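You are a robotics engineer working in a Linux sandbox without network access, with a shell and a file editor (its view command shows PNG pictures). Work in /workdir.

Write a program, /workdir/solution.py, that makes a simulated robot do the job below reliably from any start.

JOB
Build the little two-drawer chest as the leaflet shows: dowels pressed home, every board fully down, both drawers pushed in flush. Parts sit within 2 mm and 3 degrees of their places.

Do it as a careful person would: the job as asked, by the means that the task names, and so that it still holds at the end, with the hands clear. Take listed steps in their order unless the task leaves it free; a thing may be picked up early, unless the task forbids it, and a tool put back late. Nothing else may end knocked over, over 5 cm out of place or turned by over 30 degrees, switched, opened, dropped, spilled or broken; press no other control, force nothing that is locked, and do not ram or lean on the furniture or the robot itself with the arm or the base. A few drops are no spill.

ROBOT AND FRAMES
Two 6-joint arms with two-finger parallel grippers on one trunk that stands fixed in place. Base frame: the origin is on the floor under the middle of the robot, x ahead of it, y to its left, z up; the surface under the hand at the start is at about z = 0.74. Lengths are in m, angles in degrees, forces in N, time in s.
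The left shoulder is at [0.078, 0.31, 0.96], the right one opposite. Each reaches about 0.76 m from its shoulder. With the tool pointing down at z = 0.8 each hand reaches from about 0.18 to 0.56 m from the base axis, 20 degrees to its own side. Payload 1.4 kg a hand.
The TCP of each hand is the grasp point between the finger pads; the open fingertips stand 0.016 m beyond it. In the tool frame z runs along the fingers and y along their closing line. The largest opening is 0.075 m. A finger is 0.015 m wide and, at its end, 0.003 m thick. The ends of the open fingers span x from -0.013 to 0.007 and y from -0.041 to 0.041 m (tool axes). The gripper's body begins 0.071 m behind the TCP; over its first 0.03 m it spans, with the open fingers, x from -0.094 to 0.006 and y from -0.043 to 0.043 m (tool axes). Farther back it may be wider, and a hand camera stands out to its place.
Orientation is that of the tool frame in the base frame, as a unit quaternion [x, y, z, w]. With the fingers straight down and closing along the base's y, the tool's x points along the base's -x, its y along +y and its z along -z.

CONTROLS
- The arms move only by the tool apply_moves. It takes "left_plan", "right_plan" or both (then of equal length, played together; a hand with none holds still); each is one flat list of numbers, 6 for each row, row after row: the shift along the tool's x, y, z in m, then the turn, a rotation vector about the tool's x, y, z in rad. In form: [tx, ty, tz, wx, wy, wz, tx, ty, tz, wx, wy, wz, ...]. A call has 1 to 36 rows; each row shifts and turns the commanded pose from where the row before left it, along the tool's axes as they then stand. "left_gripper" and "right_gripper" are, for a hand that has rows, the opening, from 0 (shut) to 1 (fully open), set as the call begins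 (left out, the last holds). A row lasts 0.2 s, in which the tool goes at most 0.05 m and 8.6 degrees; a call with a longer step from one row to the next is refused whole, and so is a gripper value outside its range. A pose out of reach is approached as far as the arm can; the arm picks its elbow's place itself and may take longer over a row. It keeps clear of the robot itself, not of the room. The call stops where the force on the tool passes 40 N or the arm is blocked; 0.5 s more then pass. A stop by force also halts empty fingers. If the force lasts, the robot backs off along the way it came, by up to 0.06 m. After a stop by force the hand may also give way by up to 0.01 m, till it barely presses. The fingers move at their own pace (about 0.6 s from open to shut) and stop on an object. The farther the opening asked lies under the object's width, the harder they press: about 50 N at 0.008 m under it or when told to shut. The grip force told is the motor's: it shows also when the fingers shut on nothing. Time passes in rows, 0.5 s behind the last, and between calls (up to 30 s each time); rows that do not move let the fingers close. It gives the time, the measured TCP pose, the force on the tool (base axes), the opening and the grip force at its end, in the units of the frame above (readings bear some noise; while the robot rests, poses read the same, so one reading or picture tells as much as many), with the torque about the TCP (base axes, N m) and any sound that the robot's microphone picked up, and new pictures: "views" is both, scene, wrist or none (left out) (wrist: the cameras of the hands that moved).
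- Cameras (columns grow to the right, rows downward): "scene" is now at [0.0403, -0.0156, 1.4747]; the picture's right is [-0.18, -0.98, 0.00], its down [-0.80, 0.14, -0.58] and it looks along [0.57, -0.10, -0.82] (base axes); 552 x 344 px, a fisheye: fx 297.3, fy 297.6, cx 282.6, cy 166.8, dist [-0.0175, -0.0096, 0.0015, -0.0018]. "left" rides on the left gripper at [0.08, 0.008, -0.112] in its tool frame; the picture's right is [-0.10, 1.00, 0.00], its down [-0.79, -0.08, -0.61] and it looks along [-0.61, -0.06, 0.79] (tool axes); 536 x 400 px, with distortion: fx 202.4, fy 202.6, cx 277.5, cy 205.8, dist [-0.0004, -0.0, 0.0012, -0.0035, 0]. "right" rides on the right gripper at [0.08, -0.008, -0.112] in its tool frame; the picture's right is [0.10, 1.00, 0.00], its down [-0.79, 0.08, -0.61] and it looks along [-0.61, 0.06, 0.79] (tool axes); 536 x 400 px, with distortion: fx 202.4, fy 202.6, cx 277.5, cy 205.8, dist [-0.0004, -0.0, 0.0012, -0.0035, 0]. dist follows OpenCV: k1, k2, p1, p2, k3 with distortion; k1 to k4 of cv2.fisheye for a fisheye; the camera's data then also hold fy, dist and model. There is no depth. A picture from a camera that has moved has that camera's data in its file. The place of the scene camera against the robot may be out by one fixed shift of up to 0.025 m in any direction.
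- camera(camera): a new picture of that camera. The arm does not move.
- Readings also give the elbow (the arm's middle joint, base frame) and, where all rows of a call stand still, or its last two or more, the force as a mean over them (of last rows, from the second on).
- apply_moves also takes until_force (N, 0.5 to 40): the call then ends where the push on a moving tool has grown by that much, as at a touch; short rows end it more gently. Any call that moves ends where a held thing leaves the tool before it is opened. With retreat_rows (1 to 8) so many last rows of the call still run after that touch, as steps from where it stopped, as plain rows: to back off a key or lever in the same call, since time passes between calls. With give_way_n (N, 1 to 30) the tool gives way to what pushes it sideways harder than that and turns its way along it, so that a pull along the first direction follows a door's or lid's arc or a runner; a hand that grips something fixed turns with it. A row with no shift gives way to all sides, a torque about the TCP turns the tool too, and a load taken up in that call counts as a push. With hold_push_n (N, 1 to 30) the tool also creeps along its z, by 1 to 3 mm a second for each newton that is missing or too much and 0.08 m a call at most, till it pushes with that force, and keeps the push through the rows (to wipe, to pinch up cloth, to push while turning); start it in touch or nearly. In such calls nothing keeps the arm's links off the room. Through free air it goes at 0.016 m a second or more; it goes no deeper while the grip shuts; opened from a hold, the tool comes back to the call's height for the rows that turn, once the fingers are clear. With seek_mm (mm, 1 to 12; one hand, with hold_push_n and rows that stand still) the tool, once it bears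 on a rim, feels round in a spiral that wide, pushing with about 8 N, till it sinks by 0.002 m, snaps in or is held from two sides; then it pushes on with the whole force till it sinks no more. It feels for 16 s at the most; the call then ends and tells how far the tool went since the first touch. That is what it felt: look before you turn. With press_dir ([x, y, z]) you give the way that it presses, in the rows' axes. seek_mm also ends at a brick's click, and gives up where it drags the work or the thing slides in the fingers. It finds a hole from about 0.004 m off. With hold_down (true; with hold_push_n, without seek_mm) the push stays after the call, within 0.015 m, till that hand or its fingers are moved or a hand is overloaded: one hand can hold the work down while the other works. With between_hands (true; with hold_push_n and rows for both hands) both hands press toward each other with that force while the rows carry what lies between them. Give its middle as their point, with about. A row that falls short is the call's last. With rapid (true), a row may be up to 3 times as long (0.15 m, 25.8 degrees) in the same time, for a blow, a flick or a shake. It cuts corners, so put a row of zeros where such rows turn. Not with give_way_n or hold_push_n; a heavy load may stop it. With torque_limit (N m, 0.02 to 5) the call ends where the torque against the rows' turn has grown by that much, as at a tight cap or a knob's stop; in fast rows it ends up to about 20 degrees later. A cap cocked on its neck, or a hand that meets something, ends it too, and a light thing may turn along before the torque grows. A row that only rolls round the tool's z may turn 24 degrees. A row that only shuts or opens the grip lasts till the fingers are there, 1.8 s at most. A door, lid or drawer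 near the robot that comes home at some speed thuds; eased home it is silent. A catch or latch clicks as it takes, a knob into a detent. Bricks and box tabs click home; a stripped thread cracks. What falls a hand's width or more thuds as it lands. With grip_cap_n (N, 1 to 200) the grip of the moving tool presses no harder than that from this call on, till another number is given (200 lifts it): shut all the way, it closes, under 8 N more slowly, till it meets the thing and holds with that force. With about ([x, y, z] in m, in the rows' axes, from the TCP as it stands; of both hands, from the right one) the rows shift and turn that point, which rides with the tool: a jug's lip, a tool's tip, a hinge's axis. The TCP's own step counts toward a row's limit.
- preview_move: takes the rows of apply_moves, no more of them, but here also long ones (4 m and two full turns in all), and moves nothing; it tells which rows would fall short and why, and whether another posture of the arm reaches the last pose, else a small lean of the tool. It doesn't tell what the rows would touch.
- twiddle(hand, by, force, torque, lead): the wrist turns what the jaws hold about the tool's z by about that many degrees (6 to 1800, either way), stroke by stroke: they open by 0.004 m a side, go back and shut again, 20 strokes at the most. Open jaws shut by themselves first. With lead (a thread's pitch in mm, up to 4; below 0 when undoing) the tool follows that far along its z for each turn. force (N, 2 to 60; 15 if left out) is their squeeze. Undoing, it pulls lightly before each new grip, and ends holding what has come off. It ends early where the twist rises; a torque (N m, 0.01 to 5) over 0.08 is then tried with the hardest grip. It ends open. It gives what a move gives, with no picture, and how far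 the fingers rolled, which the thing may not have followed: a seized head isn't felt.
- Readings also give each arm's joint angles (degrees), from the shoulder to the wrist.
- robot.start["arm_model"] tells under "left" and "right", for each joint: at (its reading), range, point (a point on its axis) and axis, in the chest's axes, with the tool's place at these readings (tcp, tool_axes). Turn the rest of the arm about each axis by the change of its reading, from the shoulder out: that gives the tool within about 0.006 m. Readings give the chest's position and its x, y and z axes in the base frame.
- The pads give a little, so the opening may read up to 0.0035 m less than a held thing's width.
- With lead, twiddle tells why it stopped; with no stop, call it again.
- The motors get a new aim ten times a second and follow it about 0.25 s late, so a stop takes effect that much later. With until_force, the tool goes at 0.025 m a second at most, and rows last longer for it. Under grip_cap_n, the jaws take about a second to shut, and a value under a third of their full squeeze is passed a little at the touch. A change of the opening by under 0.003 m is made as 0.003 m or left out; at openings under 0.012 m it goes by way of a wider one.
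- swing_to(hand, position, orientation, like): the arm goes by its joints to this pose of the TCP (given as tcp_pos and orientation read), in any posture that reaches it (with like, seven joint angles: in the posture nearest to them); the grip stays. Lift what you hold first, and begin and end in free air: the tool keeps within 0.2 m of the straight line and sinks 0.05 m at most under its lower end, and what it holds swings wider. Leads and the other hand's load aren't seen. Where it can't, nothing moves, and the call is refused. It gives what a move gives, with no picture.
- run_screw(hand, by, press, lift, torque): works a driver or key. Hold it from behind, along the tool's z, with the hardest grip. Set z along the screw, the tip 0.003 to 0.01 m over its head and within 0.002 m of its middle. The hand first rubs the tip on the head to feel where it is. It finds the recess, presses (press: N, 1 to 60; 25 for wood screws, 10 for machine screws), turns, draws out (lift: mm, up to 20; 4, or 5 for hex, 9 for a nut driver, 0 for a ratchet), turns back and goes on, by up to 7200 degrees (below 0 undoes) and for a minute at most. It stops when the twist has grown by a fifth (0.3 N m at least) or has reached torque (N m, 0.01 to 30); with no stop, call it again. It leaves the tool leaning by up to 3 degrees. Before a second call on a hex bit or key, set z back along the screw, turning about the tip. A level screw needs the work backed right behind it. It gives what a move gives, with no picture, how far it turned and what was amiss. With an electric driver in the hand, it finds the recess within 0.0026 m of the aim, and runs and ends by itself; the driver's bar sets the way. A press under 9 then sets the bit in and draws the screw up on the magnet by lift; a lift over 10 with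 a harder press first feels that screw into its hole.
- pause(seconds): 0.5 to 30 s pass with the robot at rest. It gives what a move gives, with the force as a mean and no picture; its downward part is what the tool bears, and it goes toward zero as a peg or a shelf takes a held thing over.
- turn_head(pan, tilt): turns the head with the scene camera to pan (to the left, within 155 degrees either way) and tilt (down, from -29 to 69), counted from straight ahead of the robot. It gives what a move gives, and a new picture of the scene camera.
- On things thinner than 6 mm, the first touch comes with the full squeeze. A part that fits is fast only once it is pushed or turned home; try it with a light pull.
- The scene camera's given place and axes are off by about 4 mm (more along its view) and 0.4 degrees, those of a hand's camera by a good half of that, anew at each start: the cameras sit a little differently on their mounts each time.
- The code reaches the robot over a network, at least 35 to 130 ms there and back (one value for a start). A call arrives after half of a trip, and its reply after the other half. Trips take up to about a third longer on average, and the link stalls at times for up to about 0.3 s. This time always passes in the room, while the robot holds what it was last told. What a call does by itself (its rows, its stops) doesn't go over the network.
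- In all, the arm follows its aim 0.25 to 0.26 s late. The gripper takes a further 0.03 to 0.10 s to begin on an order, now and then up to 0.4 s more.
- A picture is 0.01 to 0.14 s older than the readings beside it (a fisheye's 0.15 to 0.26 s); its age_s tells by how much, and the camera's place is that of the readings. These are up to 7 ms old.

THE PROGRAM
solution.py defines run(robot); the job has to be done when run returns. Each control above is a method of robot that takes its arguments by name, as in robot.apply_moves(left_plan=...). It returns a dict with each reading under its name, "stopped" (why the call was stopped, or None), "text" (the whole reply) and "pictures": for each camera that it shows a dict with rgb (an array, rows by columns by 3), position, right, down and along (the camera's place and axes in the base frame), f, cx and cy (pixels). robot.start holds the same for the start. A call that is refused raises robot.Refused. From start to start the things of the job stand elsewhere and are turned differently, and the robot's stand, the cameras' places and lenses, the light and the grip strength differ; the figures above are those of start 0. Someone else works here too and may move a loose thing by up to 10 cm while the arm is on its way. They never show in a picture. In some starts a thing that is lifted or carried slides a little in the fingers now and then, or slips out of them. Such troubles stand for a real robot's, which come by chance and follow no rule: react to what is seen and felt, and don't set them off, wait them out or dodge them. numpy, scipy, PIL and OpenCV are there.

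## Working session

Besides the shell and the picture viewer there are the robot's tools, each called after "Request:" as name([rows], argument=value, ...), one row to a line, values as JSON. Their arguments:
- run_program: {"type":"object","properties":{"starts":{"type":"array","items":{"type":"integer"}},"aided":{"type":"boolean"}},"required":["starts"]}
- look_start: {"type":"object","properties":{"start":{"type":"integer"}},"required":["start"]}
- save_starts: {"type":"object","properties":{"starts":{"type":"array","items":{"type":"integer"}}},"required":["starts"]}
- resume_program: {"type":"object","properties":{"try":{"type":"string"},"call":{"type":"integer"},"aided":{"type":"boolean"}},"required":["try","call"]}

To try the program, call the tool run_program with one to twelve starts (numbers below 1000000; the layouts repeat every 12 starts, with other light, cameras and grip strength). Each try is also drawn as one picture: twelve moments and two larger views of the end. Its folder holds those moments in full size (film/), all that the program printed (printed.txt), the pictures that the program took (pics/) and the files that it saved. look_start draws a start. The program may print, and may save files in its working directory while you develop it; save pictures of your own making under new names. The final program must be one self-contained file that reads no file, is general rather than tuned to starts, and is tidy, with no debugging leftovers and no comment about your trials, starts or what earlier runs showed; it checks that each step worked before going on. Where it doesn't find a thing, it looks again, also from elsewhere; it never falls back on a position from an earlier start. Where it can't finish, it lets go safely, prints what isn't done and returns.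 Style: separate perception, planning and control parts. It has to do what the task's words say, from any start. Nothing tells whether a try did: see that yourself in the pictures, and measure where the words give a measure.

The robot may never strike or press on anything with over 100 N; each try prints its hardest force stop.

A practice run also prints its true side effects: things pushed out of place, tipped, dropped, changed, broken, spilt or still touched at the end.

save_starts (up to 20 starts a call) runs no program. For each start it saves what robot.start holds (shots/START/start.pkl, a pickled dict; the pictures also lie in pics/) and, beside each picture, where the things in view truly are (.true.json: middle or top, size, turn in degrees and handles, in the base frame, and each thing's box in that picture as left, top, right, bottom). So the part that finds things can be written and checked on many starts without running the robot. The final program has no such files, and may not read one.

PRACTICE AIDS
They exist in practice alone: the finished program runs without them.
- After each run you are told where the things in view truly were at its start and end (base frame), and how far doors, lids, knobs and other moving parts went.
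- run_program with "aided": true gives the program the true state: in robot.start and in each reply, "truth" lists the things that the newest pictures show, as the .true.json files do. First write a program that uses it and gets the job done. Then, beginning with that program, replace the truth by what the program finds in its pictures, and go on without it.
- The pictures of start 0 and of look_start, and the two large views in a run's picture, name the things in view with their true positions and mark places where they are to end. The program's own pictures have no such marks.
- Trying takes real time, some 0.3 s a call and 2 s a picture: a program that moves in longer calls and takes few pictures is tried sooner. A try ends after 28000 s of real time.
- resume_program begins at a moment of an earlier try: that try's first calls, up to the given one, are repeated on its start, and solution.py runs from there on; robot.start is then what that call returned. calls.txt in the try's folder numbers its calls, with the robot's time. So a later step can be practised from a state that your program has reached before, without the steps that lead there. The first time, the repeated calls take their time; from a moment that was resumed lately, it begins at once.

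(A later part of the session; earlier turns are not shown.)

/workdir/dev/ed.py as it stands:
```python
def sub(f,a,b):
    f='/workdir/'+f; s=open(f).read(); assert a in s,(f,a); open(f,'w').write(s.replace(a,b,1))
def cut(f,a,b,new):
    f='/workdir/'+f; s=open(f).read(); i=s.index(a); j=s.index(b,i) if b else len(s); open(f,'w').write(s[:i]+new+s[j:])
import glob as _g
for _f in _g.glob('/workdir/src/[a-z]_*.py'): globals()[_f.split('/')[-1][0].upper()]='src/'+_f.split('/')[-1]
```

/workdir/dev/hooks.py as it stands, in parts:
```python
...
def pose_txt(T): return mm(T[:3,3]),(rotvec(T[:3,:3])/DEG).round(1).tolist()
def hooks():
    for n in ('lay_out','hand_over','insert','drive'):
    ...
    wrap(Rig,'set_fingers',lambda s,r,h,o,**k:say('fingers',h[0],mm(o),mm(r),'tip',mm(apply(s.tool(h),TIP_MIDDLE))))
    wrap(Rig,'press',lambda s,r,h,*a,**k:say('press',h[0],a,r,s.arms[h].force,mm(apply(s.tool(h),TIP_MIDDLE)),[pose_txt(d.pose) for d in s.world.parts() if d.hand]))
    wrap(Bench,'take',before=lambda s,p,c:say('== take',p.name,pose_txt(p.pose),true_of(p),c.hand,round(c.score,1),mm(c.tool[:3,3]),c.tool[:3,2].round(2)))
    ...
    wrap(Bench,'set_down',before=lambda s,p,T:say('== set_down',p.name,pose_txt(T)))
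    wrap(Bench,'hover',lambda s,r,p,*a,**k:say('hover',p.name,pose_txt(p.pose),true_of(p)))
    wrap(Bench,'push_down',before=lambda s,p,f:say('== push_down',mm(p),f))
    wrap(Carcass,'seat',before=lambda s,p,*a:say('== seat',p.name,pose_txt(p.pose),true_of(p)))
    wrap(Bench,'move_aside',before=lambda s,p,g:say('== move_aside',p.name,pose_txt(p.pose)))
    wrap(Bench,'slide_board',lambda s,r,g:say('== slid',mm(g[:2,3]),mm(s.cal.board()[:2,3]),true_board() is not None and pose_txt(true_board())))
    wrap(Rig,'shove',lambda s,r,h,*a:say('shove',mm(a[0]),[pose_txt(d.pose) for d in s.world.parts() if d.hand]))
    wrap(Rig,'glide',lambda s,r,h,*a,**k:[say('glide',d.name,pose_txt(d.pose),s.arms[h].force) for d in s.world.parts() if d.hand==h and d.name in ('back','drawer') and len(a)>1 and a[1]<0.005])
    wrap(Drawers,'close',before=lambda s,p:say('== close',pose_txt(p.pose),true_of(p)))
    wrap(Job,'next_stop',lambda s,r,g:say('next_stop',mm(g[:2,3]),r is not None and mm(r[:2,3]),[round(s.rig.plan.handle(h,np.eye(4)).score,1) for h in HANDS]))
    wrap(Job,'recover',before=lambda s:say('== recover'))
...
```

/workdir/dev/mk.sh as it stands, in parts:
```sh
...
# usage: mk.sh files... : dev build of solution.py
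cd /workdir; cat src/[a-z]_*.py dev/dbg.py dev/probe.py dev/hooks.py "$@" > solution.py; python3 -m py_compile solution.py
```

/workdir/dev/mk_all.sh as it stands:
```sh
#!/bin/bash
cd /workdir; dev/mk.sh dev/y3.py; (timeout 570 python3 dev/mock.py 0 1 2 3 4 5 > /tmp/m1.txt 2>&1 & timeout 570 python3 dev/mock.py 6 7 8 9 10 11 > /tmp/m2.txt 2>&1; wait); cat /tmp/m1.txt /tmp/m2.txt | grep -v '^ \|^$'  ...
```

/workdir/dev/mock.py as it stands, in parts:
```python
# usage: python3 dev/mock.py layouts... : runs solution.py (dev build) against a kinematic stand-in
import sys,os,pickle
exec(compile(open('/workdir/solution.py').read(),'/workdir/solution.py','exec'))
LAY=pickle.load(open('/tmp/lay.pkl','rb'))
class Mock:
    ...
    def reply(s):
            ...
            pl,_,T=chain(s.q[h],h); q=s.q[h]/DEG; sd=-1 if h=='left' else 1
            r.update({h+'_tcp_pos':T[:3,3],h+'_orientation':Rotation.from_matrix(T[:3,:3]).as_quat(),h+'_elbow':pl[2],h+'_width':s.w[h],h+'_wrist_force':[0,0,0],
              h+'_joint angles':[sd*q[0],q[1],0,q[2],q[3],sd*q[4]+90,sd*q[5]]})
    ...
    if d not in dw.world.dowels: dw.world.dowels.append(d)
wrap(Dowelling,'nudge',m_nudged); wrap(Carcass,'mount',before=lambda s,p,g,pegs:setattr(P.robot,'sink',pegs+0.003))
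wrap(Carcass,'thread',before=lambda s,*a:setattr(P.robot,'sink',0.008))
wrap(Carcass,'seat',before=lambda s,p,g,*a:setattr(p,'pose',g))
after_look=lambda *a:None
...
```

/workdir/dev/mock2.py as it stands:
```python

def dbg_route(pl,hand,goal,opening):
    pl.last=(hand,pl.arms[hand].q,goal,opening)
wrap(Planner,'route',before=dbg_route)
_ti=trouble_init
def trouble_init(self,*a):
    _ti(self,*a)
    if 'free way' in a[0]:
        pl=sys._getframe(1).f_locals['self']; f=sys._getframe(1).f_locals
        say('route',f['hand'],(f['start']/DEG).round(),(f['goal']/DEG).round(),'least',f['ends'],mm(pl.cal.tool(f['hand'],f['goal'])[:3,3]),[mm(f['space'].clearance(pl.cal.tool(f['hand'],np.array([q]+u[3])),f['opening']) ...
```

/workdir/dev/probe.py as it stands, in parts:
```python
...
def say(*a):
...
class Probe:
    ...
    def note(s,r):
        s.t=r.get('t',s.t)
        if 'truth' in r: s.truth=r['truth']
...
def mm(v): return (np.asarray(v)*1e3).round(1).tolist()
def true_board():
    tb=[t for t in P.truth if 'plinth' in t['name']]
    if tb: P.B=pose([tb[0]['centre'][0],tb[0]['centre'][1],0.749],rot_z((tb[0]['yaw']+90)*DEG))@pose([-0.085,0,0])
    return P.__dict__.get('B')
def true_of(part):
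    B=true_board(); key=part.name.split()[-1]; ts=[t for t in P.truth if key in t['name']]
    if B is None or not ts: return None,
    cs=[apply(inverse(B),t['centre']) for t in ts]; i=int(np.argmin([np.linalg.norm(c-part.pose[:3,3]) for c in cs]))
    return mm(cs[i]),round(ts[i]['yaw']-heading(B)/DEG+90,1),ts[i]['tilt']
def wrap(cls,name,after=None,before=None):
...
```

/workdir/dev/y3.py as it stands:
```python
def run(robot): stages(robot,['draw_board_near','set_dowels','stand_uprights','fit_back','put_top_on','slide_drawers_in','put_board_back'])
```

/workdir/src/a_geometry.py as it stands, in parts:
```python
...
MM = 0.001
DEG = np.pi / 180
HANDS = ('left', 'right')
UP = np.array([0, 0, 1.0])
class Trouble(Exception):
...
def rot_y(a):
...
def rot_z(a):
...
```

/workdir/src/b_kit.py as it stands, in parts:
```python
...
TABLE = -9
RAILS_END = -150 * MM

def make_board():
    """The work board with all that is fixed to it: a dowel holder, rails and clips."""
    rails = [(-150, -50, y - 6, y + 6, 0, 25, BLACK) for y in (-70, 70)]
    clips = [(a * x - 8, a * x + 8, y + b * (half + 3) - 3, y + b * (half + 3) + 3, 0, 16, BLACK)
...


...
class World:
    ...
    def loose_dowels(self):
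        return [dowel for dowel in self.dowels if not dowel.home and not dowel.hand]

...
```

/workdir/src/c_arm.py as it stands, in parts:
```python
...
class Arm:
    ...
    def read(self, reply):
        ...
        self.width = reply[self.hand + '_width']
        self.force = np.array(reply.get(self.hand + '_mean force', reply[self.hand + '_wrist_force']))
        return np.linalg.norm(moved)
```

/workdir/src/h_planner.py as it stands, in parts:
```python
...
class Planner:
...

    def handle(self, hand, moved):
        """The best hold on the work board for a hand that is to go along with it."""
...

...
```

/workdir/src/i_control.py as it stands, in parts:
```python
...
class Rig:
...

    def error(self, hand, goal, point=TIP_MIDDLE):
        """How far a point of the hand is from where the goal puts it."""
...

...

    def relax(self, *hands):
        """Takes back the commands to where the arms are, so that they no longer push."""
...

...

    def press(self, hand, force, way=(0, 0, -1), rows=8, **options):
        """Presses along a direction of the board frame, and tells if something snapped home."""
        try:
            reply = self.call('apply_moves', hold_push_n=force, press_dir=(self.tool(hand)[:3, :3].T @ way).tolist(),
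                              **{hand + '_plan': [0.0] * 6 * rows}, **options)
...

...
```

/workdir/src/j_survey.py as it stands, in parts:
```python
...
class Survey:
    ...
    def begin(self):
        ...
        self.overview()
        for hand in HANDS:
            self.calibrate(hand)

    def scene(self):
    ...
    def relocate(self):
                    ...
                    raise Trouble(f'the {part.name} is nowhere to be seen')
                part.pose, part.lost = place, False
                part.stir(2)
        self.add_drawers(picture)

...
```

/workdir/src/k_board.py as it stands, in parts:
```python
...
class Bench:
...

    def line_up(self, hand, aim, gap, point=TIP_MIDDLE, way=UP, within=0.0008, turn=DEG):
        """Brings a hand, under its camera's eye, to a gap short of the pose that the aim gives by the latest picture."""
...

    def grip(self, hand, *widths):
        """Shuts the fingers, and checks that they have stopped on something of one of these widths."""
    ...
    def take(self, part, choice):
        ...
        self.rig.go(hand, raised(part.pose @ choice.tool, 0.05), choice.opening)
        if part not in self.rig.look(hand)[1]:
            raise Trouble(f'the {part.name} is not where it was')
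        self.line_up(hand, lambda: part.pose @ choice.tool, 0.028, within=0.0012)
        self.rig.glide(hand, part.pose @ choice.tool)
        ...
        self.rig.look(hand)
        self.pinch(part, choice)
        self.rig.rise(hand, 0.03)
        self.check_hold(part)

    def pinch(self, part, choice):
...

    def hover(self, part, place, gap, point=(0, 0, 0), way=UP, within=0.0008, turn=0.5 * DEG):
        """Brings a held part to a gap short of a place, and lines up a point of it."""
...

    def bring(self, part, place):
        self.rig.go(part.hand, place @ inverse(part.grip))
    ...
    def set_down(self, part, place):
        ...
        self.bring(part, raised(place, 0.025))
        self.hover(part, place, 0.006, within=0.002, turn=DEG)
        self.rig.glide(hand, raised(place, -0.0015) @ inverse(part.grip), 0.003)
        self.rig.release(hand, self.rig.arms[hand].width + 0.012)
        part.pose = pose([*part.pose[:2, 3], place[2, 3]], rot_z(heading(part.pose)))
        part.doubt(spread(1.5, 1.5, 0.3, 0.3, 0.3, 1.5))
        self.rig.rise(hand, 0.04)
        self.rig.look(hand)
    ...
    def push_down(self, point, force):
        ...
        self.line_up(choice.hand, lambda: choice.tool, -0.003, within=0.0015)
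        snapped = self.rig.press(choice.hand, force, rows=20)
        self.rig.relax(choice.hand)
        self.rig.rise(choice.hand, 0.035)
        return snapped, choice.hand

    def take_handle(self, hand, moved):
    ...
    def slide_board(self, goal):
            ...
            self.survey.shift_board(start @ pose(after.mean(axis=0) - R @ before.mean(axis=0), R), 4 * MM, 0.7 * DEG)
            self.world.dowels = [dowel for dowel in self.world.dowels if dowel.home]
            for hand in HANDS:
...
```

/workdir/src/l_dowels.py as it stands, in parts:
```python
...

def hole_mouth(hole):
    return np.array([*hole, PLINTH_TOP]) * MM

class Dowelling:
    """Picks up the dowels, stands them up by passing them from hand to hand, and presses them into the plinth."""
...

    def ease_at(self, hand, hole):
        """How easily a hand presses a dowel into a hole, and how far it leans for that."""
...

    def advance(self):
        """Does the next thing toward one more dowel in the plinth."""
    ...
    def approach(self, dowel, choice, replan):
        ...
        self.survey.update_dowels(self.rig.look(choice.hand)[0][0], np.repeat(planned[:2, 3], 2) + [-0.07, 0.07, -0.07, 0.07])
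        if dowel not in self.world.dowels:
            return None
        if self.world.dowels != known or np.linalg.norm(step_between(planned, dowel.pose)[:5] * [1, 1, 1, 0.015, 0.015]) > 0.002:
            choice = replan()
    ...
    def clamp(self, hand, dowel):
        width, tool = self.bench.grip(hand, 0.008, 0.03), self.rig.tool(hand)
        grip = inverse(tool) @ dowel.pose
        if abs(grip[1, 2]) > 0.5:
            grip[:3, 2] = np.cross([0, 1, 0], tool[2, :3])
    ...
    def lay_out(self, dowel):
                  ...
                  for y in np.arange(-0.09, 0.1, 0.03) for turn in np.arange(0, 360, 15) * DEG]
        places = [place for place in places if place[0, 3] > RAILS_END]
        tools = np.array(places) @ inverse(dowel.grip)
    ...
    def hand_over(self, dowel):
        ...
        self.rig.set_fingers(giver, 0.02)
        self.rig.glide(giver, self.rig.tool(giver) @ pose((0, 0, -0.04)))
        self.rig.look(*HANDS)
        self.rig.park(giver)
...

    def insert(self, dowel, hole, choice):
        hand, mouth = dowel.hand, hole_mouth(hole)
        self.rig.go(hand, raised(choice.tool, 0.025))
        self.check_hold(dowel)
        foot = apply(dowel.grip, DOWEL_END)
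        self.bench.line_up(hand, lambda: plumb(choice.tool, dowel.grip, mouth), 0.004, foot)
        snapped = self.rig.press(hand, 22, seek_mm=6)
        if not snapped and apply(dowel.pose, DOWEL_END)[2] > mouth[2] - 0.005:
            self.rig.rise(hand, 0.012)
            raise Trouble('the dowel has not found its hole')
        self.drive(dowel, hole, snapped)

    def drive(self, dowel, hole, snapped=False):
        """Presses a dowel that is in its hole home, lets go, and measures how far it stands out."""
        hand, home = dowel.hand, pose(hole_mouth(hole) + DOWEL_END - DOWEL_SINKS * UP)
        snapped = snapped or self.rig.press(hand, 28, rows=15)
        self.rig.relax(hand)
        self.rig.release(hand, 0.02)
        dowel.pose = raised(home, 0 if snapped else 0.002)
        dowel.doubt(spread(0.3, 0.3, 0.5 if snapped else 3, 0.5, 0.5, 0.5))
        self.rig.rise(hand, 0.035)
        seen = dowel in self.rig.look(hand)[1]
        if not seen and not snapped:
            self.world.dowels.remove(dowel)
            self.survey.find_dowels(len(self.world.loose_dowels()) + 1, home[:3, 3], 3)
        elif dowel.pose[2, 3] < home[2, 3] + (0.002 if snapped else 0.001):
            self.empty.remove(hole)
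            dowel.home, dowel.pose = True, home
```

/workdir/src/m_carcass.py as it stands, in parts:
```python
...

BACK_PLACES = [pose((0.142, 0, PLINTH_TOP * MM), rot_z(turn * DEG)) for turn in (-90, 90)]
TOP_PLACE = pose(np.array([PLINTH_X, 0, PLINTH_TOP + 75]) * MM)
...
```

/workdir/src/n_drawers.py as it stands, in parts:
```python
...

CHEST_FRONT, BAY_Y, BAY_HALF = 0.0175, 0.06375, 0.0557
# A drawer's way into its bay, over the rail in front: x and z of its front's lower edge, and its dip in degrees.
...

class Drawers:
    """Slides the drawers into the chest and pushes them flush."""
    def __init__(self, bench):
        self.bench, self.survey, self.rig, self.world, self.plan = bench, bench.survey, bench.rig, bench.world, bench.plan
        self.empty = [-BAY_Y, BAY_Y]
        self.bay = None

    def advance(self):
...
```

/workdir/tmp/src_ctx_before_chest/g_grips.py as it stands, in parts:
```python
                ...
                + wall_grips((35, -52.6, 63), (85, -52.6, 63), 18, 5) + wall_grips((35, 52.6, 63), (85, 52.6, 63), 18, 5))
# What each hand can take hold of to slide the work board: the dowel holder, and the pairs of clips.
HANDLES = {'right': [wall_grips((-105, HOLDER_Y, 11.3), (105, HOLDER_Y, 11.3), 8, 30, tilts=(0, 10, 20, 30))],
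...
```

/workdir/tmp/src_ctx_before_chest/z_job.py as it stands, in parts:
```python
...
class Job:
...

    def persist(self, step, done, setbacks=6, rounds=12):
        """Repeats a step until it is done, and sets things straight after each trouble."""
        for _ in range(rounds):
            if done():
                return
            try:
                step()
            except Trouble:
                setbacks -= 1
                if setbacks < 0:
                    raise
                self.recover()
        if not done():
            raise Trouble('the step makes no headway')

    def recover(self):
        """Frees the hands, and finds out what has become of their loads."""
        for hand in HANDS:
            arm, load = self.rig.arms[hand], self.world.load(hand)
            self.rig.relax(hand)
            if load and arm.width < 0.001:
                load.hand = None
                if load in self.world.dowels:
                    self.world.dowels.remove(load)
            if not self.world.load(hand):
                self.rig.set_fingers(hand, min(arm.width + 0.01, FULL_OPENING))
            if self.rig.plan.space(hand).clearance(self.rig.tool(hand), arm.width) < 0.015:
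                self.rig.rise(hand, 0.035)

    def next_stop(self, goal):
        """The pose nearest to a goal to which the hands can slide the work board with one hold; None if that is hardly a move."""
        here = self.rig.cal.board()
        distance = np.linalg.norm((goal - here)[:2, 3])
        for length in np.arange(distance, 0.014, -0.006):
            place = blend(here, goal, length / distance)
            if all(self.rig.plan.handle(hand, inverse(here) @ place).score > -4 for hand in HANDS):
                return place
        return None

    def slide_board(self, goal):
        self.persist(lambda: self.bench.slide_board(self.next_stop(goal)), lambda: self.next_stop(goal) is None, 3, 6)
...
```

```bash
cd /workdir; cat > /tmp/e.py <<'E'
exec(open('/workdir/dev/ed.py').read())
sub(J,'''                part.pose, part.lost = place, False
                part.stir(2)
''','''                part.pose, part.lost = place, False
                part.doubt(spread(3, 3, 3, 1, 1, 2))
''')
sub(H,'''    def handle(self, hand, moved):''','''    def landing_level(self, part):
        """The level on which a part comes to rest if it falls from where it is."""
        around, upright = Solids(self.things([part])), pose([*part.pose[:2, 3], 0], rot_z(heading(part.pose)))
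        levels = np.arange(part.pose[2, 3], TABLE * MM, -MM)
        gaps = around.distance(apply(upright, part.shell()) + levels[:, None, None] * UP, 0.01).min(axis=1)
        return levels[np.argmax(gaps < 0)] if np.any(gaps < 0) else TABLE * MM

    def handle(self, hand, moved):''')
# ---------------- bench
cut(K,'    def line_up(self','    def grip(self','''    def line_up(self, hand, aim, gap, point=TIP_MIDDLE, way=UP, within=0.0008, turn=DEG, tries=4):
        """Brings a hand, under the cameras' eyes, to a gap short of the pose that the aim gives by the latest pictures."""
        for _ in range(3):
            self.rig.settle(hand, shifted(aim(), gap * way), point, within, tries, way, turn)
            self.rig.look(hand)
            if self.rig.is_at(hand, shifted(aim(), gap * way), point, 1.5 * within, way, 1.5 * turn):
                break

''')
cut(I,'    def error(self, hand','    def relax','''    def is_at(self, hand, goal, point, within, way, turn):
        """Whether a point of a hand is where the goal puts it; along a given way it may be further off."""
        error = apply(self.tool(hand), point) - apply(goal, point)
        askew = np.linalg.norm(step_between(self.tool(hand), goal)[3:])
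        return np.linalg.norm(error - 0.6 * (error @ way) * way) < within and askew < turn

    def settle(self, hand, goal, point=TIP_MIDDLE, within=0.0008, tries=4, way=UP, turn=DEG):
        """Corrects a hand until it is at its goal, or has had so many tries."""
        for _ in range(tries):
            if self.is_at(hand, goal, point, within, way, turn):
                break
            self.glide(hand, goal, point=point)

''')
sub(I,'''    def press(self, hand, force, way=(0, 0, -1), rows=8, **options):
        """Presses along a direction of the board frame, and tells if something snapped home."""''','''    def press(self, hand, force, rows=8, **options):
        """Presses straight down, and tells if something snapped home."""''')
sub(I,"press_dir=(self.tool(hand)[:3, :3].T @ way).tolist()","press_dir=(-self.tool(hand)[2, :3]).tolist()")
sub(K,'''        if part not in self.rig.look(hand)[1]:
            raise Trouble(f'the {part.name} is not where it was')
''','''        part.stir(0.7)
        if part not in self.rig.look(hand)[1]:
            part.lost = True
            raise Trouble(f'the {part.name} is not where it was')
''')
sub(K,'''        self.pinch(part, choice)
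        self.rig.rise(hand, 0.03)
''','''        self.pinch(part, choice)
        part.taken_from, part.mounted = part.pose, False
        self.rig.rise(hand, 0.03)
''')
cut(K,'    def hover(self, part','    def bring','''    def hover(self, part, base, place, point=(0, 0, 0), way=UP, within=0.0008, turn=0.4 * DEG, tries=7):
        """Lines up a point of a held part with a place in the frame of a base."""
        self.line_up(part.hand, lambda: base.pose @ place @ inverse(part.grip), 0, apply(part.grip, point), way, within, turn, tries)

''')
sub(K,"self.hover(part, place, 0.006, within=0.002, turn=DEG)","self.hover(part, self.world.board, raised(place, 0.006), within=0.002, turn=DEG, tries=4)")
sub(K,'''        part.pose = pose([*part.pose[:2, 3], place[2, 3]], rot_z(heading(part.pose)))
        part.doubt(spread(1.5, 1.5, 0.3, 0.3, 0.3, 1.5))
''','''        part.rest(place[2, 3])
''')
sub(K,'''        snapped = self.rig.press(choice.hand, force, rows=20)
        self.rig.relax(choice.hand)
        self.rig.rise(choice.hand, 0.035)
        return snapped, choice.hand
''','''        self.rig.press(choice.hand, force, rows=20)
        self.rig.relax(choice.hand)
        self.rig.rise(choice.hand, 0.035)
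''')
sub(K,"self.world.dowels = [dowel for dowel in self.world.dowels if dowel.home]","self.world.dowels = []")
sub(K,'''            for hand in HANDS:
                self.rig.release(hand, openings[hand])
''','''            for hand in HANDS:
                self.rig.set_fingers(hand, openings[hand])
''')
# ---------------- dowels
cut(L,'def hole_mouth(hole):','class Dowelling','')
sub(L,'''    def ease_at(self, hand, hole):''','''    def mouth(self, hole):
        return apply(self.world.chest.pose, np.array([*hole, PLINTH_TOP]) * MM)

    def ease_at(self, hand, hole):''')
s=open('/workdir/'+L).read().replace('hole_mouth(','self.mouth('); open('/workdir/'+L,'w').write(s)
sub(L,"self.world.dowels = [dowel for dowel in self.world.dowels if dowel.home]","self.world.dowels = []")
sub(L,'''        if dowel not in self.world.dowels:
            return None
''','''        if dowel not in self.world.dowels or any(part.lost for part in self.world.parts()):
            return None
''')
sub(L,'''        grip = inverse(tool) @ dowel.pose
''','''        if width < 0.0053:
            raise Trouble(f'the {hand} fingers hold something thinner than a dowel')
        grip = inverse(tool) @ dowel.pose
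''')
cut(L,'    def insert(self, dowel',None,'''    def insert(self, dowel, hole, choice):
        hand = dowel.hand
        self.rig.go(hand, raised(choice.tool, 0.025))
        self.check_hold(dowel)
        foot = apply(dowel.grip, DOWEL_END)
        self.bench.line_up(hand, lambda: plumb(choice.tool, dowel.grip, self.mouth(hole)), 0.004, foot, tries=6)
        snapped = self.rig.press(hand, 22, seek_mm=6)
        off = apply(dowel.pose, DOWEL_END) - self.mouth(hole)
        if not snapped and (off[2] > -0.005 or np.linalg.norm(off[:2]) > 0.009):
            self.rig.rise(hand, 0.012 - off[2])
            raise Trouble('the dowel has not found its hole')
        self.drive(dowel, hole, snapped)

    def drive(self, dowel, hole, snapped=False):
        """Presses a dowel that is in its hole home, lets go, and measures how far it stands out."""
        hand, chest = dowel.hand, self.world.chest
        home = pose(np.array([*hole, PLINTH_TOP]) * MM + DOWEL_END - DOWEL_SINKS * UP)
        snapped = snapped or self.rig.press(hand, 28, rows=15)
        self.rig.relax(hand)
        self.rig.release(hand, 0.02)
        dowel.pose = chest.pose @ raised(home, 0 if snapped else 0.002)
        dowel.doubt(spread(1, 1, 0.5 if snapped else 3, 0.5, 0.5, 0.5))
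        self.rig.rise(hand, 0.035)
        seen = dowel in self.rig.look(hand)[1]
        if not seen and not snapped:
            self.world.dowels.remove(dowel)
            self.survey.find_dowels(len(self.world.loose_dowels()) + 1, self.mouth(hole), 3)
        elif dowel.pose[2, 3] < home[2, 3] + (0.002 if snapped else 0.001):
            self.empty.remove(hole)
            self.world.dowels.remove(dowel)
            chest.join(dowel, home)
''')
sub(L,'''        self.rig.glide(giver, self.rig.tool(giver) @ pose((0, 0, -0.04)))
''','''        self.rig.glide(giver, shifted(self.rig.tool(giver), 0.04 * unit(0.5 * dowel.pose[:3, 2] - self.rig.tool(giver)[:3, 2])))
''')
sub(B,"if not dowel.home and not dowel.hand]","if not dowel.hand]")
cut(M,'BACK_PLACES = [',None,'''# Places on the chest are given in its frame.
BACK_PLACES = [pose((0.057, 0, PLINTH_TOP * MM), rot_z(turn * DEG)) for turn in (-90, 90)]
TOP_PLACE = pose((0, 0, (PLINTH_TOP + 75) * MM))
BACK_FEET = np.array([[-0.1245, 0, 0], [0.1245, 0, 0]])
SEATED = spread(1, 1, 2, 0.6, 1, 0.5)


def back_way(goal):
    return np.array([raised(goal, 0.075), goal])


class Carcass:
    """Puts up the boards of the chest."""

    def __init__(self, bench):
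        self.bench, self.survey, self.rig, self.world, self.plan = bench, bench.survey, bench.rig, bench.world, bench.plan
        self.chest = self.world.chest

    def stand(self, upright):
        """Stands the partition or a side on its two dowels."""
        place = pose(np.array([0, UPRIGHTS[upright.name][2], PLINTH_TOP]) * MM)
        if not upright.hand and not upright.mounted:
            stages = [self.world.top.pose @ pose((-0.01, y, 0.015), rot_z(turn * DEG))
                      for y in (-0.06, -0.03, 0, 0.03, 0.06) for turn in range(-135, 136, 15)]
            self.bench.fetch(upright, UPRIGHT_GRIPS, [self.chest.pose @ place], stages=stages)
        if upright.hand:
            self.mount(upright, place, 0.019)
        self.approve(upright, place)

    def fit_back(self):
        """Slides the back down the grooves of the sides."""
        back = self.world.back
        if not back.hand and not back.mounted:
            self.take_back(back)
        if back.hand:
            self.thread(back, max(BACK_PLACES, key=lambda place: self.plan.ease(
                back.hand, back_way(self.chest.pose @ place) @ inverse(back.grip), 0.01).sum()))
        self.approve(back, max(BACK_PLACES, key=lambda place: place[:3, 0] @ back.pose[:3, 0]))

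    def take_back(self, back):
        """Takes up the back with the hand that is to fit it, or with the other one, which passes it on."""
        ways = [back_way(self.chest.pose @ place) for place in BACK_PLACES]
        direct = best_of([self.plan.either(BACK_GRIPS, [back.pose, *way], [back]) for way in ways])
        first, last = self.plan.relay('left', back, BACK_GRIPS, ways[0])
        if last and first.score / 3 + last.score - 0.5 > direct.score:
            self.bench.take(back, first)
            self.bench.pass_on(back, last)
        elif direct:
            self.bench.take(back, direct)
        else:
            raise Trouble('no hand can bring the back to its place')

    def lower(self, part, place, height, step):
        """Aims a held part at a height over its place, and tells how much higher it has stayed."""
        self.rig.glide(part.hand, self.chest.pose @ raised(place, height) @ inverse(part.grip), step)
        return part.pose[2, 3] - place[2, 3] - height

    def thread(self, back, place):
        """Sets the held back on the sides, behind their grooves, draws it forward until it drops in, and lowers it."""
        hand, landing = back.hand, shifted(place, (0.005, 0, 0.075))
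        self.bench.bring(back, self.chest.pose @ raised(landing, 0.02))
        self.survey.watch(back, [self.chest.pose @ place])
        self.bench.hover(back, self.chest, raised(landing, 0.004))
        self.lower(back, landing, -0.004, 0.003)
        self.rig.shove(hand, -0.018 * self.chest.pose[:3, 0], 0.001)
        self.rig.relax(hand)
        self.lower(back, place, 0.062, 0.003)
        self.chest.stir(1)
        self.bench.check_hold(back)
        if apply(back.pose, BACK_FEET)[:, 2].max() > place[2, 3] + 0.07:
            self.rig.relax(hand)
            self.rig.rise(hand, 0.035)
            raise Trouble('the back has not found its grooves')
        for height in (0.045, 0.025, 0.008):
            if self.lower(back, place, height, 0.004) > 0.006:
                break
        self.rig.press(hand, 8, rows=20)
        self.leave(back, place, 0.075)

    def cap(self):
        """Puts the top on the six pins, and presses on it where it is high."""
        top = self.world.top
        if not top.hand and not top.mounted:
            self.bench.fetch(top, TOP_GRIPS, [self.chest.pose @ raised(TOP_PLACE, height) for height in (0.012, 0)])
        if top.hand:
            self.mount(top, TOP_PLACE, 0.0097)
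        spots = np.array([(-0.006, y, 0.015) for y in (-0.11, 0, 0.11)])
        for _ in range(4):
            if not 0.0016 < self.misfit(top, TOP_PLACE) < 0.007:
                break
            self.bench.push_down(max(apply(top.pose, spots), key=lambda spot: spot[2]), 25)
            top.doubt(SEATED)
        self.approve(top, TOP_PLACE)

    def mount(self, part, place, pegs):
        """Lowers a held board onto pegs that stand out so far, and presses it down."""
        hand = part.hand
        self.bench.bring(part, self.chest.pose @ raised(place, pegs + 0.02))
        self.survey.watch(part, [self.chest.pose @ place])
        for _ in range(3):
            self.bench.hover(part, self.chest, raised(place, pegs + 0.0025))
            if self.lower(part, place, pegs - 0.008, 0.002) < 0.0035:
                self.rig.press(hand, 12, rows=20)
                return self.leave(part, place, pegs)
            self.rig.relax(hand)
            self.rig.rise(hand, 0.008)
            self.chest.stir(0.7)
            self.bench.check_hold(part)
        raise Trouble(f'the {part.name} has not found its pegs')

    def leave(self, part, place, guided):
        """Lets go of a board that is guided over so long a way to its place, and looks at it."""
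        hand = part.hand
        self.rig.relax(hand)
        self.rig.release(hand, self.rig.arms[hand].width + 0.012)
        part.mounted, part.pose = True, self.chest.pose @ raised(place, np.clip(part.pose[2, 3] - place[2, 3], 0, guided))
        part.doubt(SEATED)
        self.rig.rise(hand, 0.04)
        self.rig.look(hand)

    def misfit(self, part, place):
        """Measures how far a mounted board is from being fully down; infinite if it is beside its place."""
        if not any(self.survey.inspect(part) for _ in range(3)):
            part.mounted, part.lost = False, True
            raise Trouble(f'the {part.name} does not show on the chest')
        corners = part.shell(1.0)
        off = apply(inverse(self.chest.pose) @ part.pose, corners) - apply(place, corners)
        return off[:, 2].max() if np.abs(off[:, :2]).max() < 0.004 else np.inf

    def approve(self, part, place):
        """Counts a mounted board as part of the chest if it is fully down; else it is to be taken up again."""
        if not any(self.misfit(part, place) < 0.0016 for _ in range(3)):
            part.mounted = False
            raise Trouble(f'the {part.name} is not fully down')
        self.chest.join(part, place)
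''')
cut(N,'CHEST_FRONT, BAY_Y','class Drawers','''CHEST_FRONT, BAY_Y, BAY_HALF = -0.0675, 0.06375, 0.0557
DRAWER_REAR = (0.119, 0, 0.03)
DRAWER_EDGES = np.array([[0, side * BAY_HALF, 0.045] for side in (-1, 1)])
IN_BAY = spread(3, 0.8, 0.2, 0.1, 0.1, 0.7)


def flush(bay):
    return pose((CHEST_FRONT, bay, PLINTH_TOP * MM))


''')
cut(N,'    def advance(self):',None,'''    def way_in(self, bay):
        """A drawer's places, in the chest's frame, on its way over the rail in front and into a bay."""
        rail = (RAILS[1] * MM - self.chest.pose[0, 3]) / MM
        way = [(-195, 28, 2), (-175, 28, 2), (-153, 28, 2), (rail + 6, 27, 2), (rail + 14, 18.5, 0.5), (-99, 17.5, 0)]
        return np.array([pose((x * MM, bay, z * MM), rot_y(dip * DEG)) for x, z, dip in way])

    def advance(self):
        """Does the next thing toward one more drawer in its bay."""
        drawers = [drawer for drawer in self.world.drawers if not drawer.home]
        drawer = next((drawer for drawer in drawers if drawer.hand or drawer.mounted), None)
        if drawer is None:
            self.take_next(drawers)
        elif drawer.hand:
            self.slide_in(drawer)
        else:
            self.close(drawer)

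    def take_next(self, drawers):
        if not drawers:
            self.survey.relocate()
            raise Trouble('a drawer is missing')
        goals = {bay: self.chest.pose @ self.way_in(bay)[[0, -1]] for bay in self.empty}

        def worth(pair):
            drawer, bay = pair
            direct = self.plan.either(FRONT_GRIPS, [drawer.pose, *goals[bay]], [drawer]).score
            return max(direct, self.plan.either(DRAWER_GRIPS, [drawer.pose], [drawer]).score / 3 - 5)

        drawer, self.bay = max(itertools.product(drawers, self.empty), key=worth)
        self.bench.fetch(drawer, FRONT_GRIPS, goals[self.bay], DRAWER_GRIPS, drawer_places(0.03, np.arange(-90, 91, 30) * DEG))

    def slide_in(self, drawer):
        hand, chest, way = drawer.hand, self.chest, self.way_in(self.bay)
        self.bench.bring(drawer, chest.pose @ shifted(way[0], (-0.008, 0, 0.02)))
        self.survey.watch(drawer, chest.pose @ way[[0, -1]])
        self.bench.hover(drawer, chest, way[0], DRAWER_REAR, chest.pose[:3, 0], 0.0007, 0.6 * DEG)
        for place in way[1:]:
            self.rig.glide(hand, chest.pose @ place @ inverse(drawer.grip), 0.004)
            if (inverse(chest.pose) @ drawer.pose)[0, 3] < place[0, 3] - 0.007:
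                self.rig.glide(hand, chest.pose @ way[0] @ inverse(drawer.grip), 0.004)
                chest.stir(1.5)
                raise Trouble('the drawer has caught on its way in')
        self.rig.relax(hand)
        self.rig.release(hand, self.rig.arms[hand].width + 0.008)
        depth = (inverse(chest.pose) @ drawer.pose)[0, 3]
        drawer.mounted, drawer.pose = True, chest.pose @ pose((depth, self.bay, PLINTH_TOP * MM))
        drawer.doubt(IN_BAY)
        self.rig.rise(hand, 0.045)
        self.rig.look(hand)

    def close(self, drawer):
        """Measures how far a drawer stands out of its bay, and pushes it unless it is flush."""
        if not any(self.survey.inspect(drawer) for _ in range(3)):
            drawer.mounted, drawer.lost = False, True
            raise Trouble('the drawer does not show in its bay')
        proud = CHEST_FRONT - apply(inverse(self.chest.pose) @ drawer.pose, DRAWER_EDGES)[:, 0]
        if proud.mean() > 0.0009:
            self.push(drawer, proud)
        elif proud.mean() < -0.0012:
            self.pull(drawer)
        else:
            self.empty.remove(self.bay)
            self.chest.join(drawer, flush(self.bay))

    def push(self, drawer, proud):
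        """Pushes on the drawer's edge that stands out most, until the fingers meet the board beside it."""
        chest, out = self.chest, proud.max()
        places = [chest.pose @ pose((-gap, 0, 0)) for gap in (0.008, out + 0.01)]
        choices = [self.plan.either(front_touches(point), places, [drawer]) for point in apply(flush(self.bay), DRAWER_EDGES)]
        choice = choices[np.argmax([choice.score for choice in choices] + 2000 * proud)]
        if not choice:
            raise Trouble('no hand can push the drawer')
        hand, ahead = choice.hand, chest.pose[:3, 0]
        self.rig.go(hand, chest.pose @ shifted(choice.tool, (-out - 0.015, 0, 0.01)), 0.0)
        self.bench.line_up(hand, lambda: chest.pose @ choice.tool, out + 0.008, way=-ahead, within=0.0012)
        tool = chest.pose @ choice.tool
        if out > 0.008:
            self.rig.glide(hand, shifted(tool, -0.005 * ahead), 0.004)
            self.rig.settle(hand, shifted(tool, -0.004 * ahead), within=0.0012, tries=2, way=ahead)
        self.rig.glide(hand, tool, 0.002, force=3 * ahead)
        self.rig.relax(hand)
        self.rig.glide(hand, shifted(tool, (-0.025, 0, 0.02)))
        drawer.pose = chest.pose @ flush(self.bay)
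        drawer.doubt(IN_BAY)
        chest.stir(1)

    def pull(self, drawer):
        """Draws a drawer that has gone in too far out again by its knob."""
        choice = self.plan.either(KNOB_GRIPS, [drawer.pose, shifted(drawer.pose, (-0.012, 0, 0))], [drawer])
        if not choice:
            raise Trouble('no hand can pull the drawer')
        hand, back = choice.hand, -0.012 * self.chest.pose[:3, 0]
        self.rig.go(hand, raised(drawer.pose @ choice.tool, 0.035), choice.opening)
        self.bench.line_up(hand, lambda: drawer.pose @ choice.tool, 0.02, within=0.0012)
        self.rig.glide(hand, drawer.pose @ choice.tool)
        self.bench.grip(hand, choice.width)
        self.rig.glide(hand, shifted(drawer.pose @ choice.tool, back), 0.003)
        self.rig.relax(hand)
        self.rig.release(hand, choice.opening)
        drawer.pose = shifted(drawer.pose, back)
        drawer.doubt(IN_BAY)
        self.rig.rise(hand, 0.035)
''')
sub(N,'''        self.empty = [-BAY_Y, BAY_Y]
        self.bay = None
''','''        self.chest, self.empty, self.bay = self.world.chest, [-BAY_Y, BAY_Y], None
''')
sub(B,"RAILS_END = -150 * MM","RAILS = (-150, -50)")
sub(B,"rails = [(-150, -50, y","rails = [(*RAILS, y")
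sub(L,"place[0, 3] > RAILS_END","place[0, 3] > RAILS[0] * MM")
sub(G,"# What each hand can take hold of","KNOB_GRIPS = wall_grips((-18, 0, 47), (-17, 0, 47), 11, 17, tilts=(28, 36, 44, 52))\n# What each hand can take hold of")
cut(Z,'    def persist(self','    def next_stop','''    def persist(self, step, done, setbacks=6, rounds=12):
        """Repeats a step until it is done, and sets things straight after each trouble."""
        for _ in range(rounds):
            if done():
                return
            try:
                if any(part.lost for part in self.world.parts() if not part.hand):
                    self.survey.relocate()
                step()
            except Trouble:
                setbacks -= 1
                if setbacks < 0:
                    raise
                self.recover()
        if not done():
            raise Trouble('the step makes no headway')

    def recover(self):
        """Frees the hands, the empty ones first, and finds out what has become of their loads."""
        for hand in sorted(HANDS, key=lambda hand: bool(self.world.load(hand))):
            arm, load = self.rig.arms[hand], self.world.load(hand)
            if load and arm.width < 0.001:
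                self.write_off(load)
            with contextlib.suppress(Trouble):
                self.rig.relax(hand)
                if not self.world.load(hand) and arm.gripping:
                    self.rig.set_fingers(hand, arm.width + 0.01)
                if self.rig.plan.space(hand).clearance(self.rig.tool(hand), arm.width) < 0.01:
                    self.rig.glide(hand, self.rig.plan.withdrawal(hand))

    def write_off(self, load):
        """Notes that a part has fallen from the fingers."""
        load.hand = None
        if load in self.world.dowels:
            self.world.dowels.remove(load)
        else:
            load.rest(self.rig.plan.landing_level(load))
            load.lost = True

''')
sub(C,'''        self.force = np.array(reply.get(self.hand + '_mean force', reply[self.hand + '_wrist_force']))
''','''        self.gripping = self.width > 0.001 and reply[self.hand + '_grasp_force'] > 5
''')
sub('dev/mock.py',"h+'_wrist_force':[0,0,0],","h+'_wrist_force':[0,0,0],h+'_grasp_force':0,")
sub('dev/mock.py',"wrap(Carcass,'mount',before=lambda s,p,g,pegs:setattr(P.robot,'sink',pegs+0.003))","wrap(Carcass,'mount',before=lambda s,p,g,pegs:setattr(P.robot,'sink',pegs-0.008))")
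sub('dev/mock.py',"wrap(Carcass,'seat',before=lambda s,p,g,*a:setattr(p,'pose',g))","wrap(Carcass,'misfit',before=lambda s,p,g,*a:setattr(p,'pose',s.chest.pose@g))")
sub('dev/probe.py',"s.t=r.get('t',s.t)","s.t=r.get('t',s.t); s.force={h:np.round(r.get(h+'_wrist_force',[0,0,0])).astype(int).tolist() for h in HANDS}")
s=open('/workdir/dev/hooks.py').read().replace('s.arms[h].force','P.force[h]'); open('/workdir/dev/hooks.py','w').write(s)
E
python3 /tmp/e.py; grep -n "\.force\|_grasp_force" src/*.py dev/hooks.py | cut -c1-150; python3 - <<'E'
import pickle
L=pickle.load(open('/workdir/runs/025_start63/log.pkl','rb'))
print([(t['name'],t['centre'],t['yaw']) for t in L[0][2]['truth']][:20])
print(sorted({(round(r.get('right_width',0),3),round(r.get('right_grasp_force',0))) for n,k,r in L})[::3])
E
```

```text
src/c_arm.py:147:        self.gripping = self.width > 0.001 and reply[self.hand + '_grasp_force'] > 5
dev/hooks.py:10:    wrap(Rig,'press',lambda s,r,h,*a,**k:say('press',h[0],a,r,P.force[h],mm(apply(s.tool(h),TIP_MIDDLE)),[pose_txt(d.pose) for d in s.
dev/hooks.py:20:    wrap(Rig,'glide',lambda s,r,h,*a,**k:[say('glide',d.name,pose_txt(d.pose),P.force[h]) for d in s.world.parts() if d.hand==h and d.
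[('chest plinth', [0.6, 0.041, 0.757], -90.0), ('chest side', [0.516, 0.32, 0.791], -90.0), ('chest partition', [0.509, 0.226, 0.791], -90.0), ('chest side', [0.516, 0.273, 0.791], -90.0), ('hardboard back', [0.516, 0.363, 0.786], 0.0), ('chest top', [0.415, 0.041, 0.794], -90.0), ('trinket drawer', [0.447, -0.275, 0.785], -91.0), ('trinket drawer', [0.601, -0.239, 0.785], -90.0), ('fluted dowel', [0.508, -0.168, 0.753], -148.0), ('fluted dowel', [0.691, -0.105, 0.753], 167.0), ('fluted dowel', [0.457, -0.179, 0.753], -43.0), ('fluted dowel', [0.396, -0.113, 0.753], 98.0), ('blue work board', [0.515, 0.041, 0.757], -90.0)]
[(0.006, 55), (0.007, 55), (0.016, 0), (0.025, 0), (0.03, 56), (0.039, 0), (0.051, 0), (0.075, 0)]
```

```bash
cd /workdir; cat > /tmp/e.py <<'E'
exec(open('/workdir/dev/ed.py').read())
cut('dev/probe.py','def true_board():','def true_of','''def true_board():
    tb=[t for t in P.truth if 'work board' in t['name']]
    if tb: P.B=pose([tb[0]['centre'][0],tb[0]['centre'][1],0.749],rot_z((tb[0]['yaw']+90)*DEG))
    return P.__dict__.get('B')
''')
sub('dev/probe.py',"key=part.name.split()[-1];","key=part.name.split()[-1].replace('chest','plinth');")
sub('dev/probe.py',"    return mm(cs[i]),round(ts[i]['yaw']-heading(B)/DEG+90,1),ts[i]['tilt']","    return mm(cs[i]),float(round(ts[i]['yaw']-heading(B)/DEG+90,1)),ts[i]['tilt']")
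sub('dev/probe.py',"def trouble_init","""_seek=seek
def seek(pictures,part,others):
    r=_seek(pictures,part,others)
    if r is not None: say('  stray',part.name,pictures[0].counts[part],mm(r[:3,3]-part.pose[:3,3]),round(np.linalg.norm(step_between(r,part.pose)[3:])/DEG,1))
    return r
def trouble_init""")
sub('dev/hooks.py',"    wrap(Carcass,'seat',before=lambda s,p,*a:say('== seat',p.name,pose_txt(p.pose),true_of(p)))\n",'''    wrap(Carcass,'misfit',lambda s,r,p,*a:say('== misfit',p.name,mm(r),rel(s,p),true_of(p),'chest',pose_txt(s.chest.pose),true_of(s.chest)))
    wrap(Carcass,'lower',lambda s,r,p,pl,h,*a:say('lower',p.name,mm(h),'stays',mm(r),rel(s,p),P.force[p.hand]))
    wrap(Planner,'vantage',lambda s,r,h,p,*a:say('vantage',h[0],p.name,mm(r[1]),r[0] is not None and mm((r[0]@inverse(s.cal.fingers[h]))[:3,3])))
    wrap(Survey,'relocate',lambda s,r:say('== relocated',[(p.name,pose_txt(p.pose)) for p in s.world.drawers+[s.world.top]]),lambda s:say('== relocate',[p.name for p in s.world.parts() if p.lost]))
    wrap(Drawers,'push',before=lambda s,p,proud:say('== push',mm(proud),rel(s,p),true_of(p),true_of(s.chest)))
    wrap(Drawers,'pull',before=lambda s,p:say('== pull',rel(s,p),true_of(p),true_of(s.chest)))
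    wrap(Chest,'join',before=lambda s,p,T:say('== join',p.name,pose_txt(inverse(s.pose)@p.pose),true_of(p),pose_txt(s.pose),true_of(s)))
''')
sub('dev/hooks.py',"say('hover',p.name,pose_txt(p.pose),true_of(p))","say('hover',p.name,rel(s,p),true_of(p),'q',(s.rig.arms[p.hand].q/DEG).round().tolist())")
sub('dev/hooks.py',"    wrap(Drawers,'close',before=lambda s,p:say('== close',pose_txt(p.pose),true_of(p)))\n","")
sub('dev/hooks.py',"def hooks():","def rel(s,p): return pose_txt(inverse(s.world.chest.pose)@p.pose)\ndef hooks():")
sub('dev/hooks.py',"if d.hand==h and d.name in ('back','drawer')","if d.hand==h and d.name in ('drawer',)")
E
python3 /tmp/e.py; cat dev/mock2.py 2>/dev/null | head; time dev/mk_all.sh
```

```text
def dbg_route(pl,hand,goal,opening):
    pl.last=(hand,pl.arms[hand].q,goal,opening)
wrap(Planner,'route',before=dbg_route)
_ti=trouble_init
def trouble_init(self,*a):
    _ti(self,*a)
    if 'free way' in a[0]:
        pl=sys._getframe(1).f_locals['self']; f=sys._getframe(1).f_locals
        say('route',f['hand'],(f['start']/DEG).round(),(f['goal']/DEG).round(),'least',f['ends'],mm(pl.cal.tool(f['hand'],f['goal'])[:3,3]),[mm(f['space'].clearance(pl.cal.tool(f['hand'],np.array([q]+u[3])),f['opening'])) for q,u in zip((f['start'],f['goal']),f['ups'])])
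layout 0: near 29 51; dow 618 1002; up 770 1263; fit_back 858 1406; top_on 911 1496; drw 1069 1782; board_back 1100 1839; calls 1100 t 1839.3999999999987 cpu 64
layout 1: near 38 61; dow 688 1111; up 841 1374; fit_back 928 1527; top_on 982 1616; drw 1141 1913; board_back 1175 1978; calls 1175 t 1978.2000000000035 cpu 62
layout 2: near 38 62; FAILED dow ce
Trouble: no loose dowel can be taken
calls 564 t 889.199999999994 cpu 21
layout 3: near 29 49; dow 617 981; up 771 1238; fit_back 854 1385; top_on 908 1475; drw 1074 1766; board_back 1104 1823; calls 1104 t 1823.1999999999978 cpu 61
layout 4: near 28 48; dow 730 1203; up 878 1454; fit_back 960 1607; top_on 1016 1722; drw 1243 2115; board_back 1270 2168; calls 1270 t 2168.400000000009 cpu 70
layout 5: near 28 49; dow 614 965; up 762 1212; fit_back 851 1365; top_on 907 1473; drw 1105 1804; board_back 1135 1861; calls 1135 t 1861.2000000000003 cpu 55
layout 6: near 28 48; dow 662 1058; up 844 1366; fit_back 949 1551; top_on 1002 1650; drw 1160 1937; board_back 1190 1992; calls 1190 t 1992.399999999999 cpu 65
layout 7: near 28 48; dow 724 1137; up 873 1390; fit_back 960 1542; top_on 1012 1628; drw 1197 1964; board_back 1227 2022; calls 1227 t 2021.6000000000056 cpu 65
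layout 8: near 39 64; dow 611 966; up 801 1280; fit_back 889 1427; top_on 943 1526; drw 1098 1801; board_back 1129 1864; calls 1129 t 1864.4000000000026 cpu 69
layout 9: near 28 49; dow 630 998; up 785 1251; fit_back 874 1401; top_on 927 1492; drw 1119 1833; board_back 1149 1891; calls 1149 t 1890.999999999999 cpu 64
layout 10: near 28 47; dow 558 903; up 739 1206; fit_back 842 1390; top_on 898 1497; drw 1065 1796; board_back 1096 1859; calls 1096 t 1859.0000000000018 cpu 61
layout 11: near 29 52; dow 676 1126; up 858 1441; fit_back 970 1631; top_on 1024 1729; drw 1200 2040; board_back 1231 2100; calls 1231 t 2100.2000000000066 cpu 66
real	6m31.918s
user	12m1.790s
sys	0m2.738s
```

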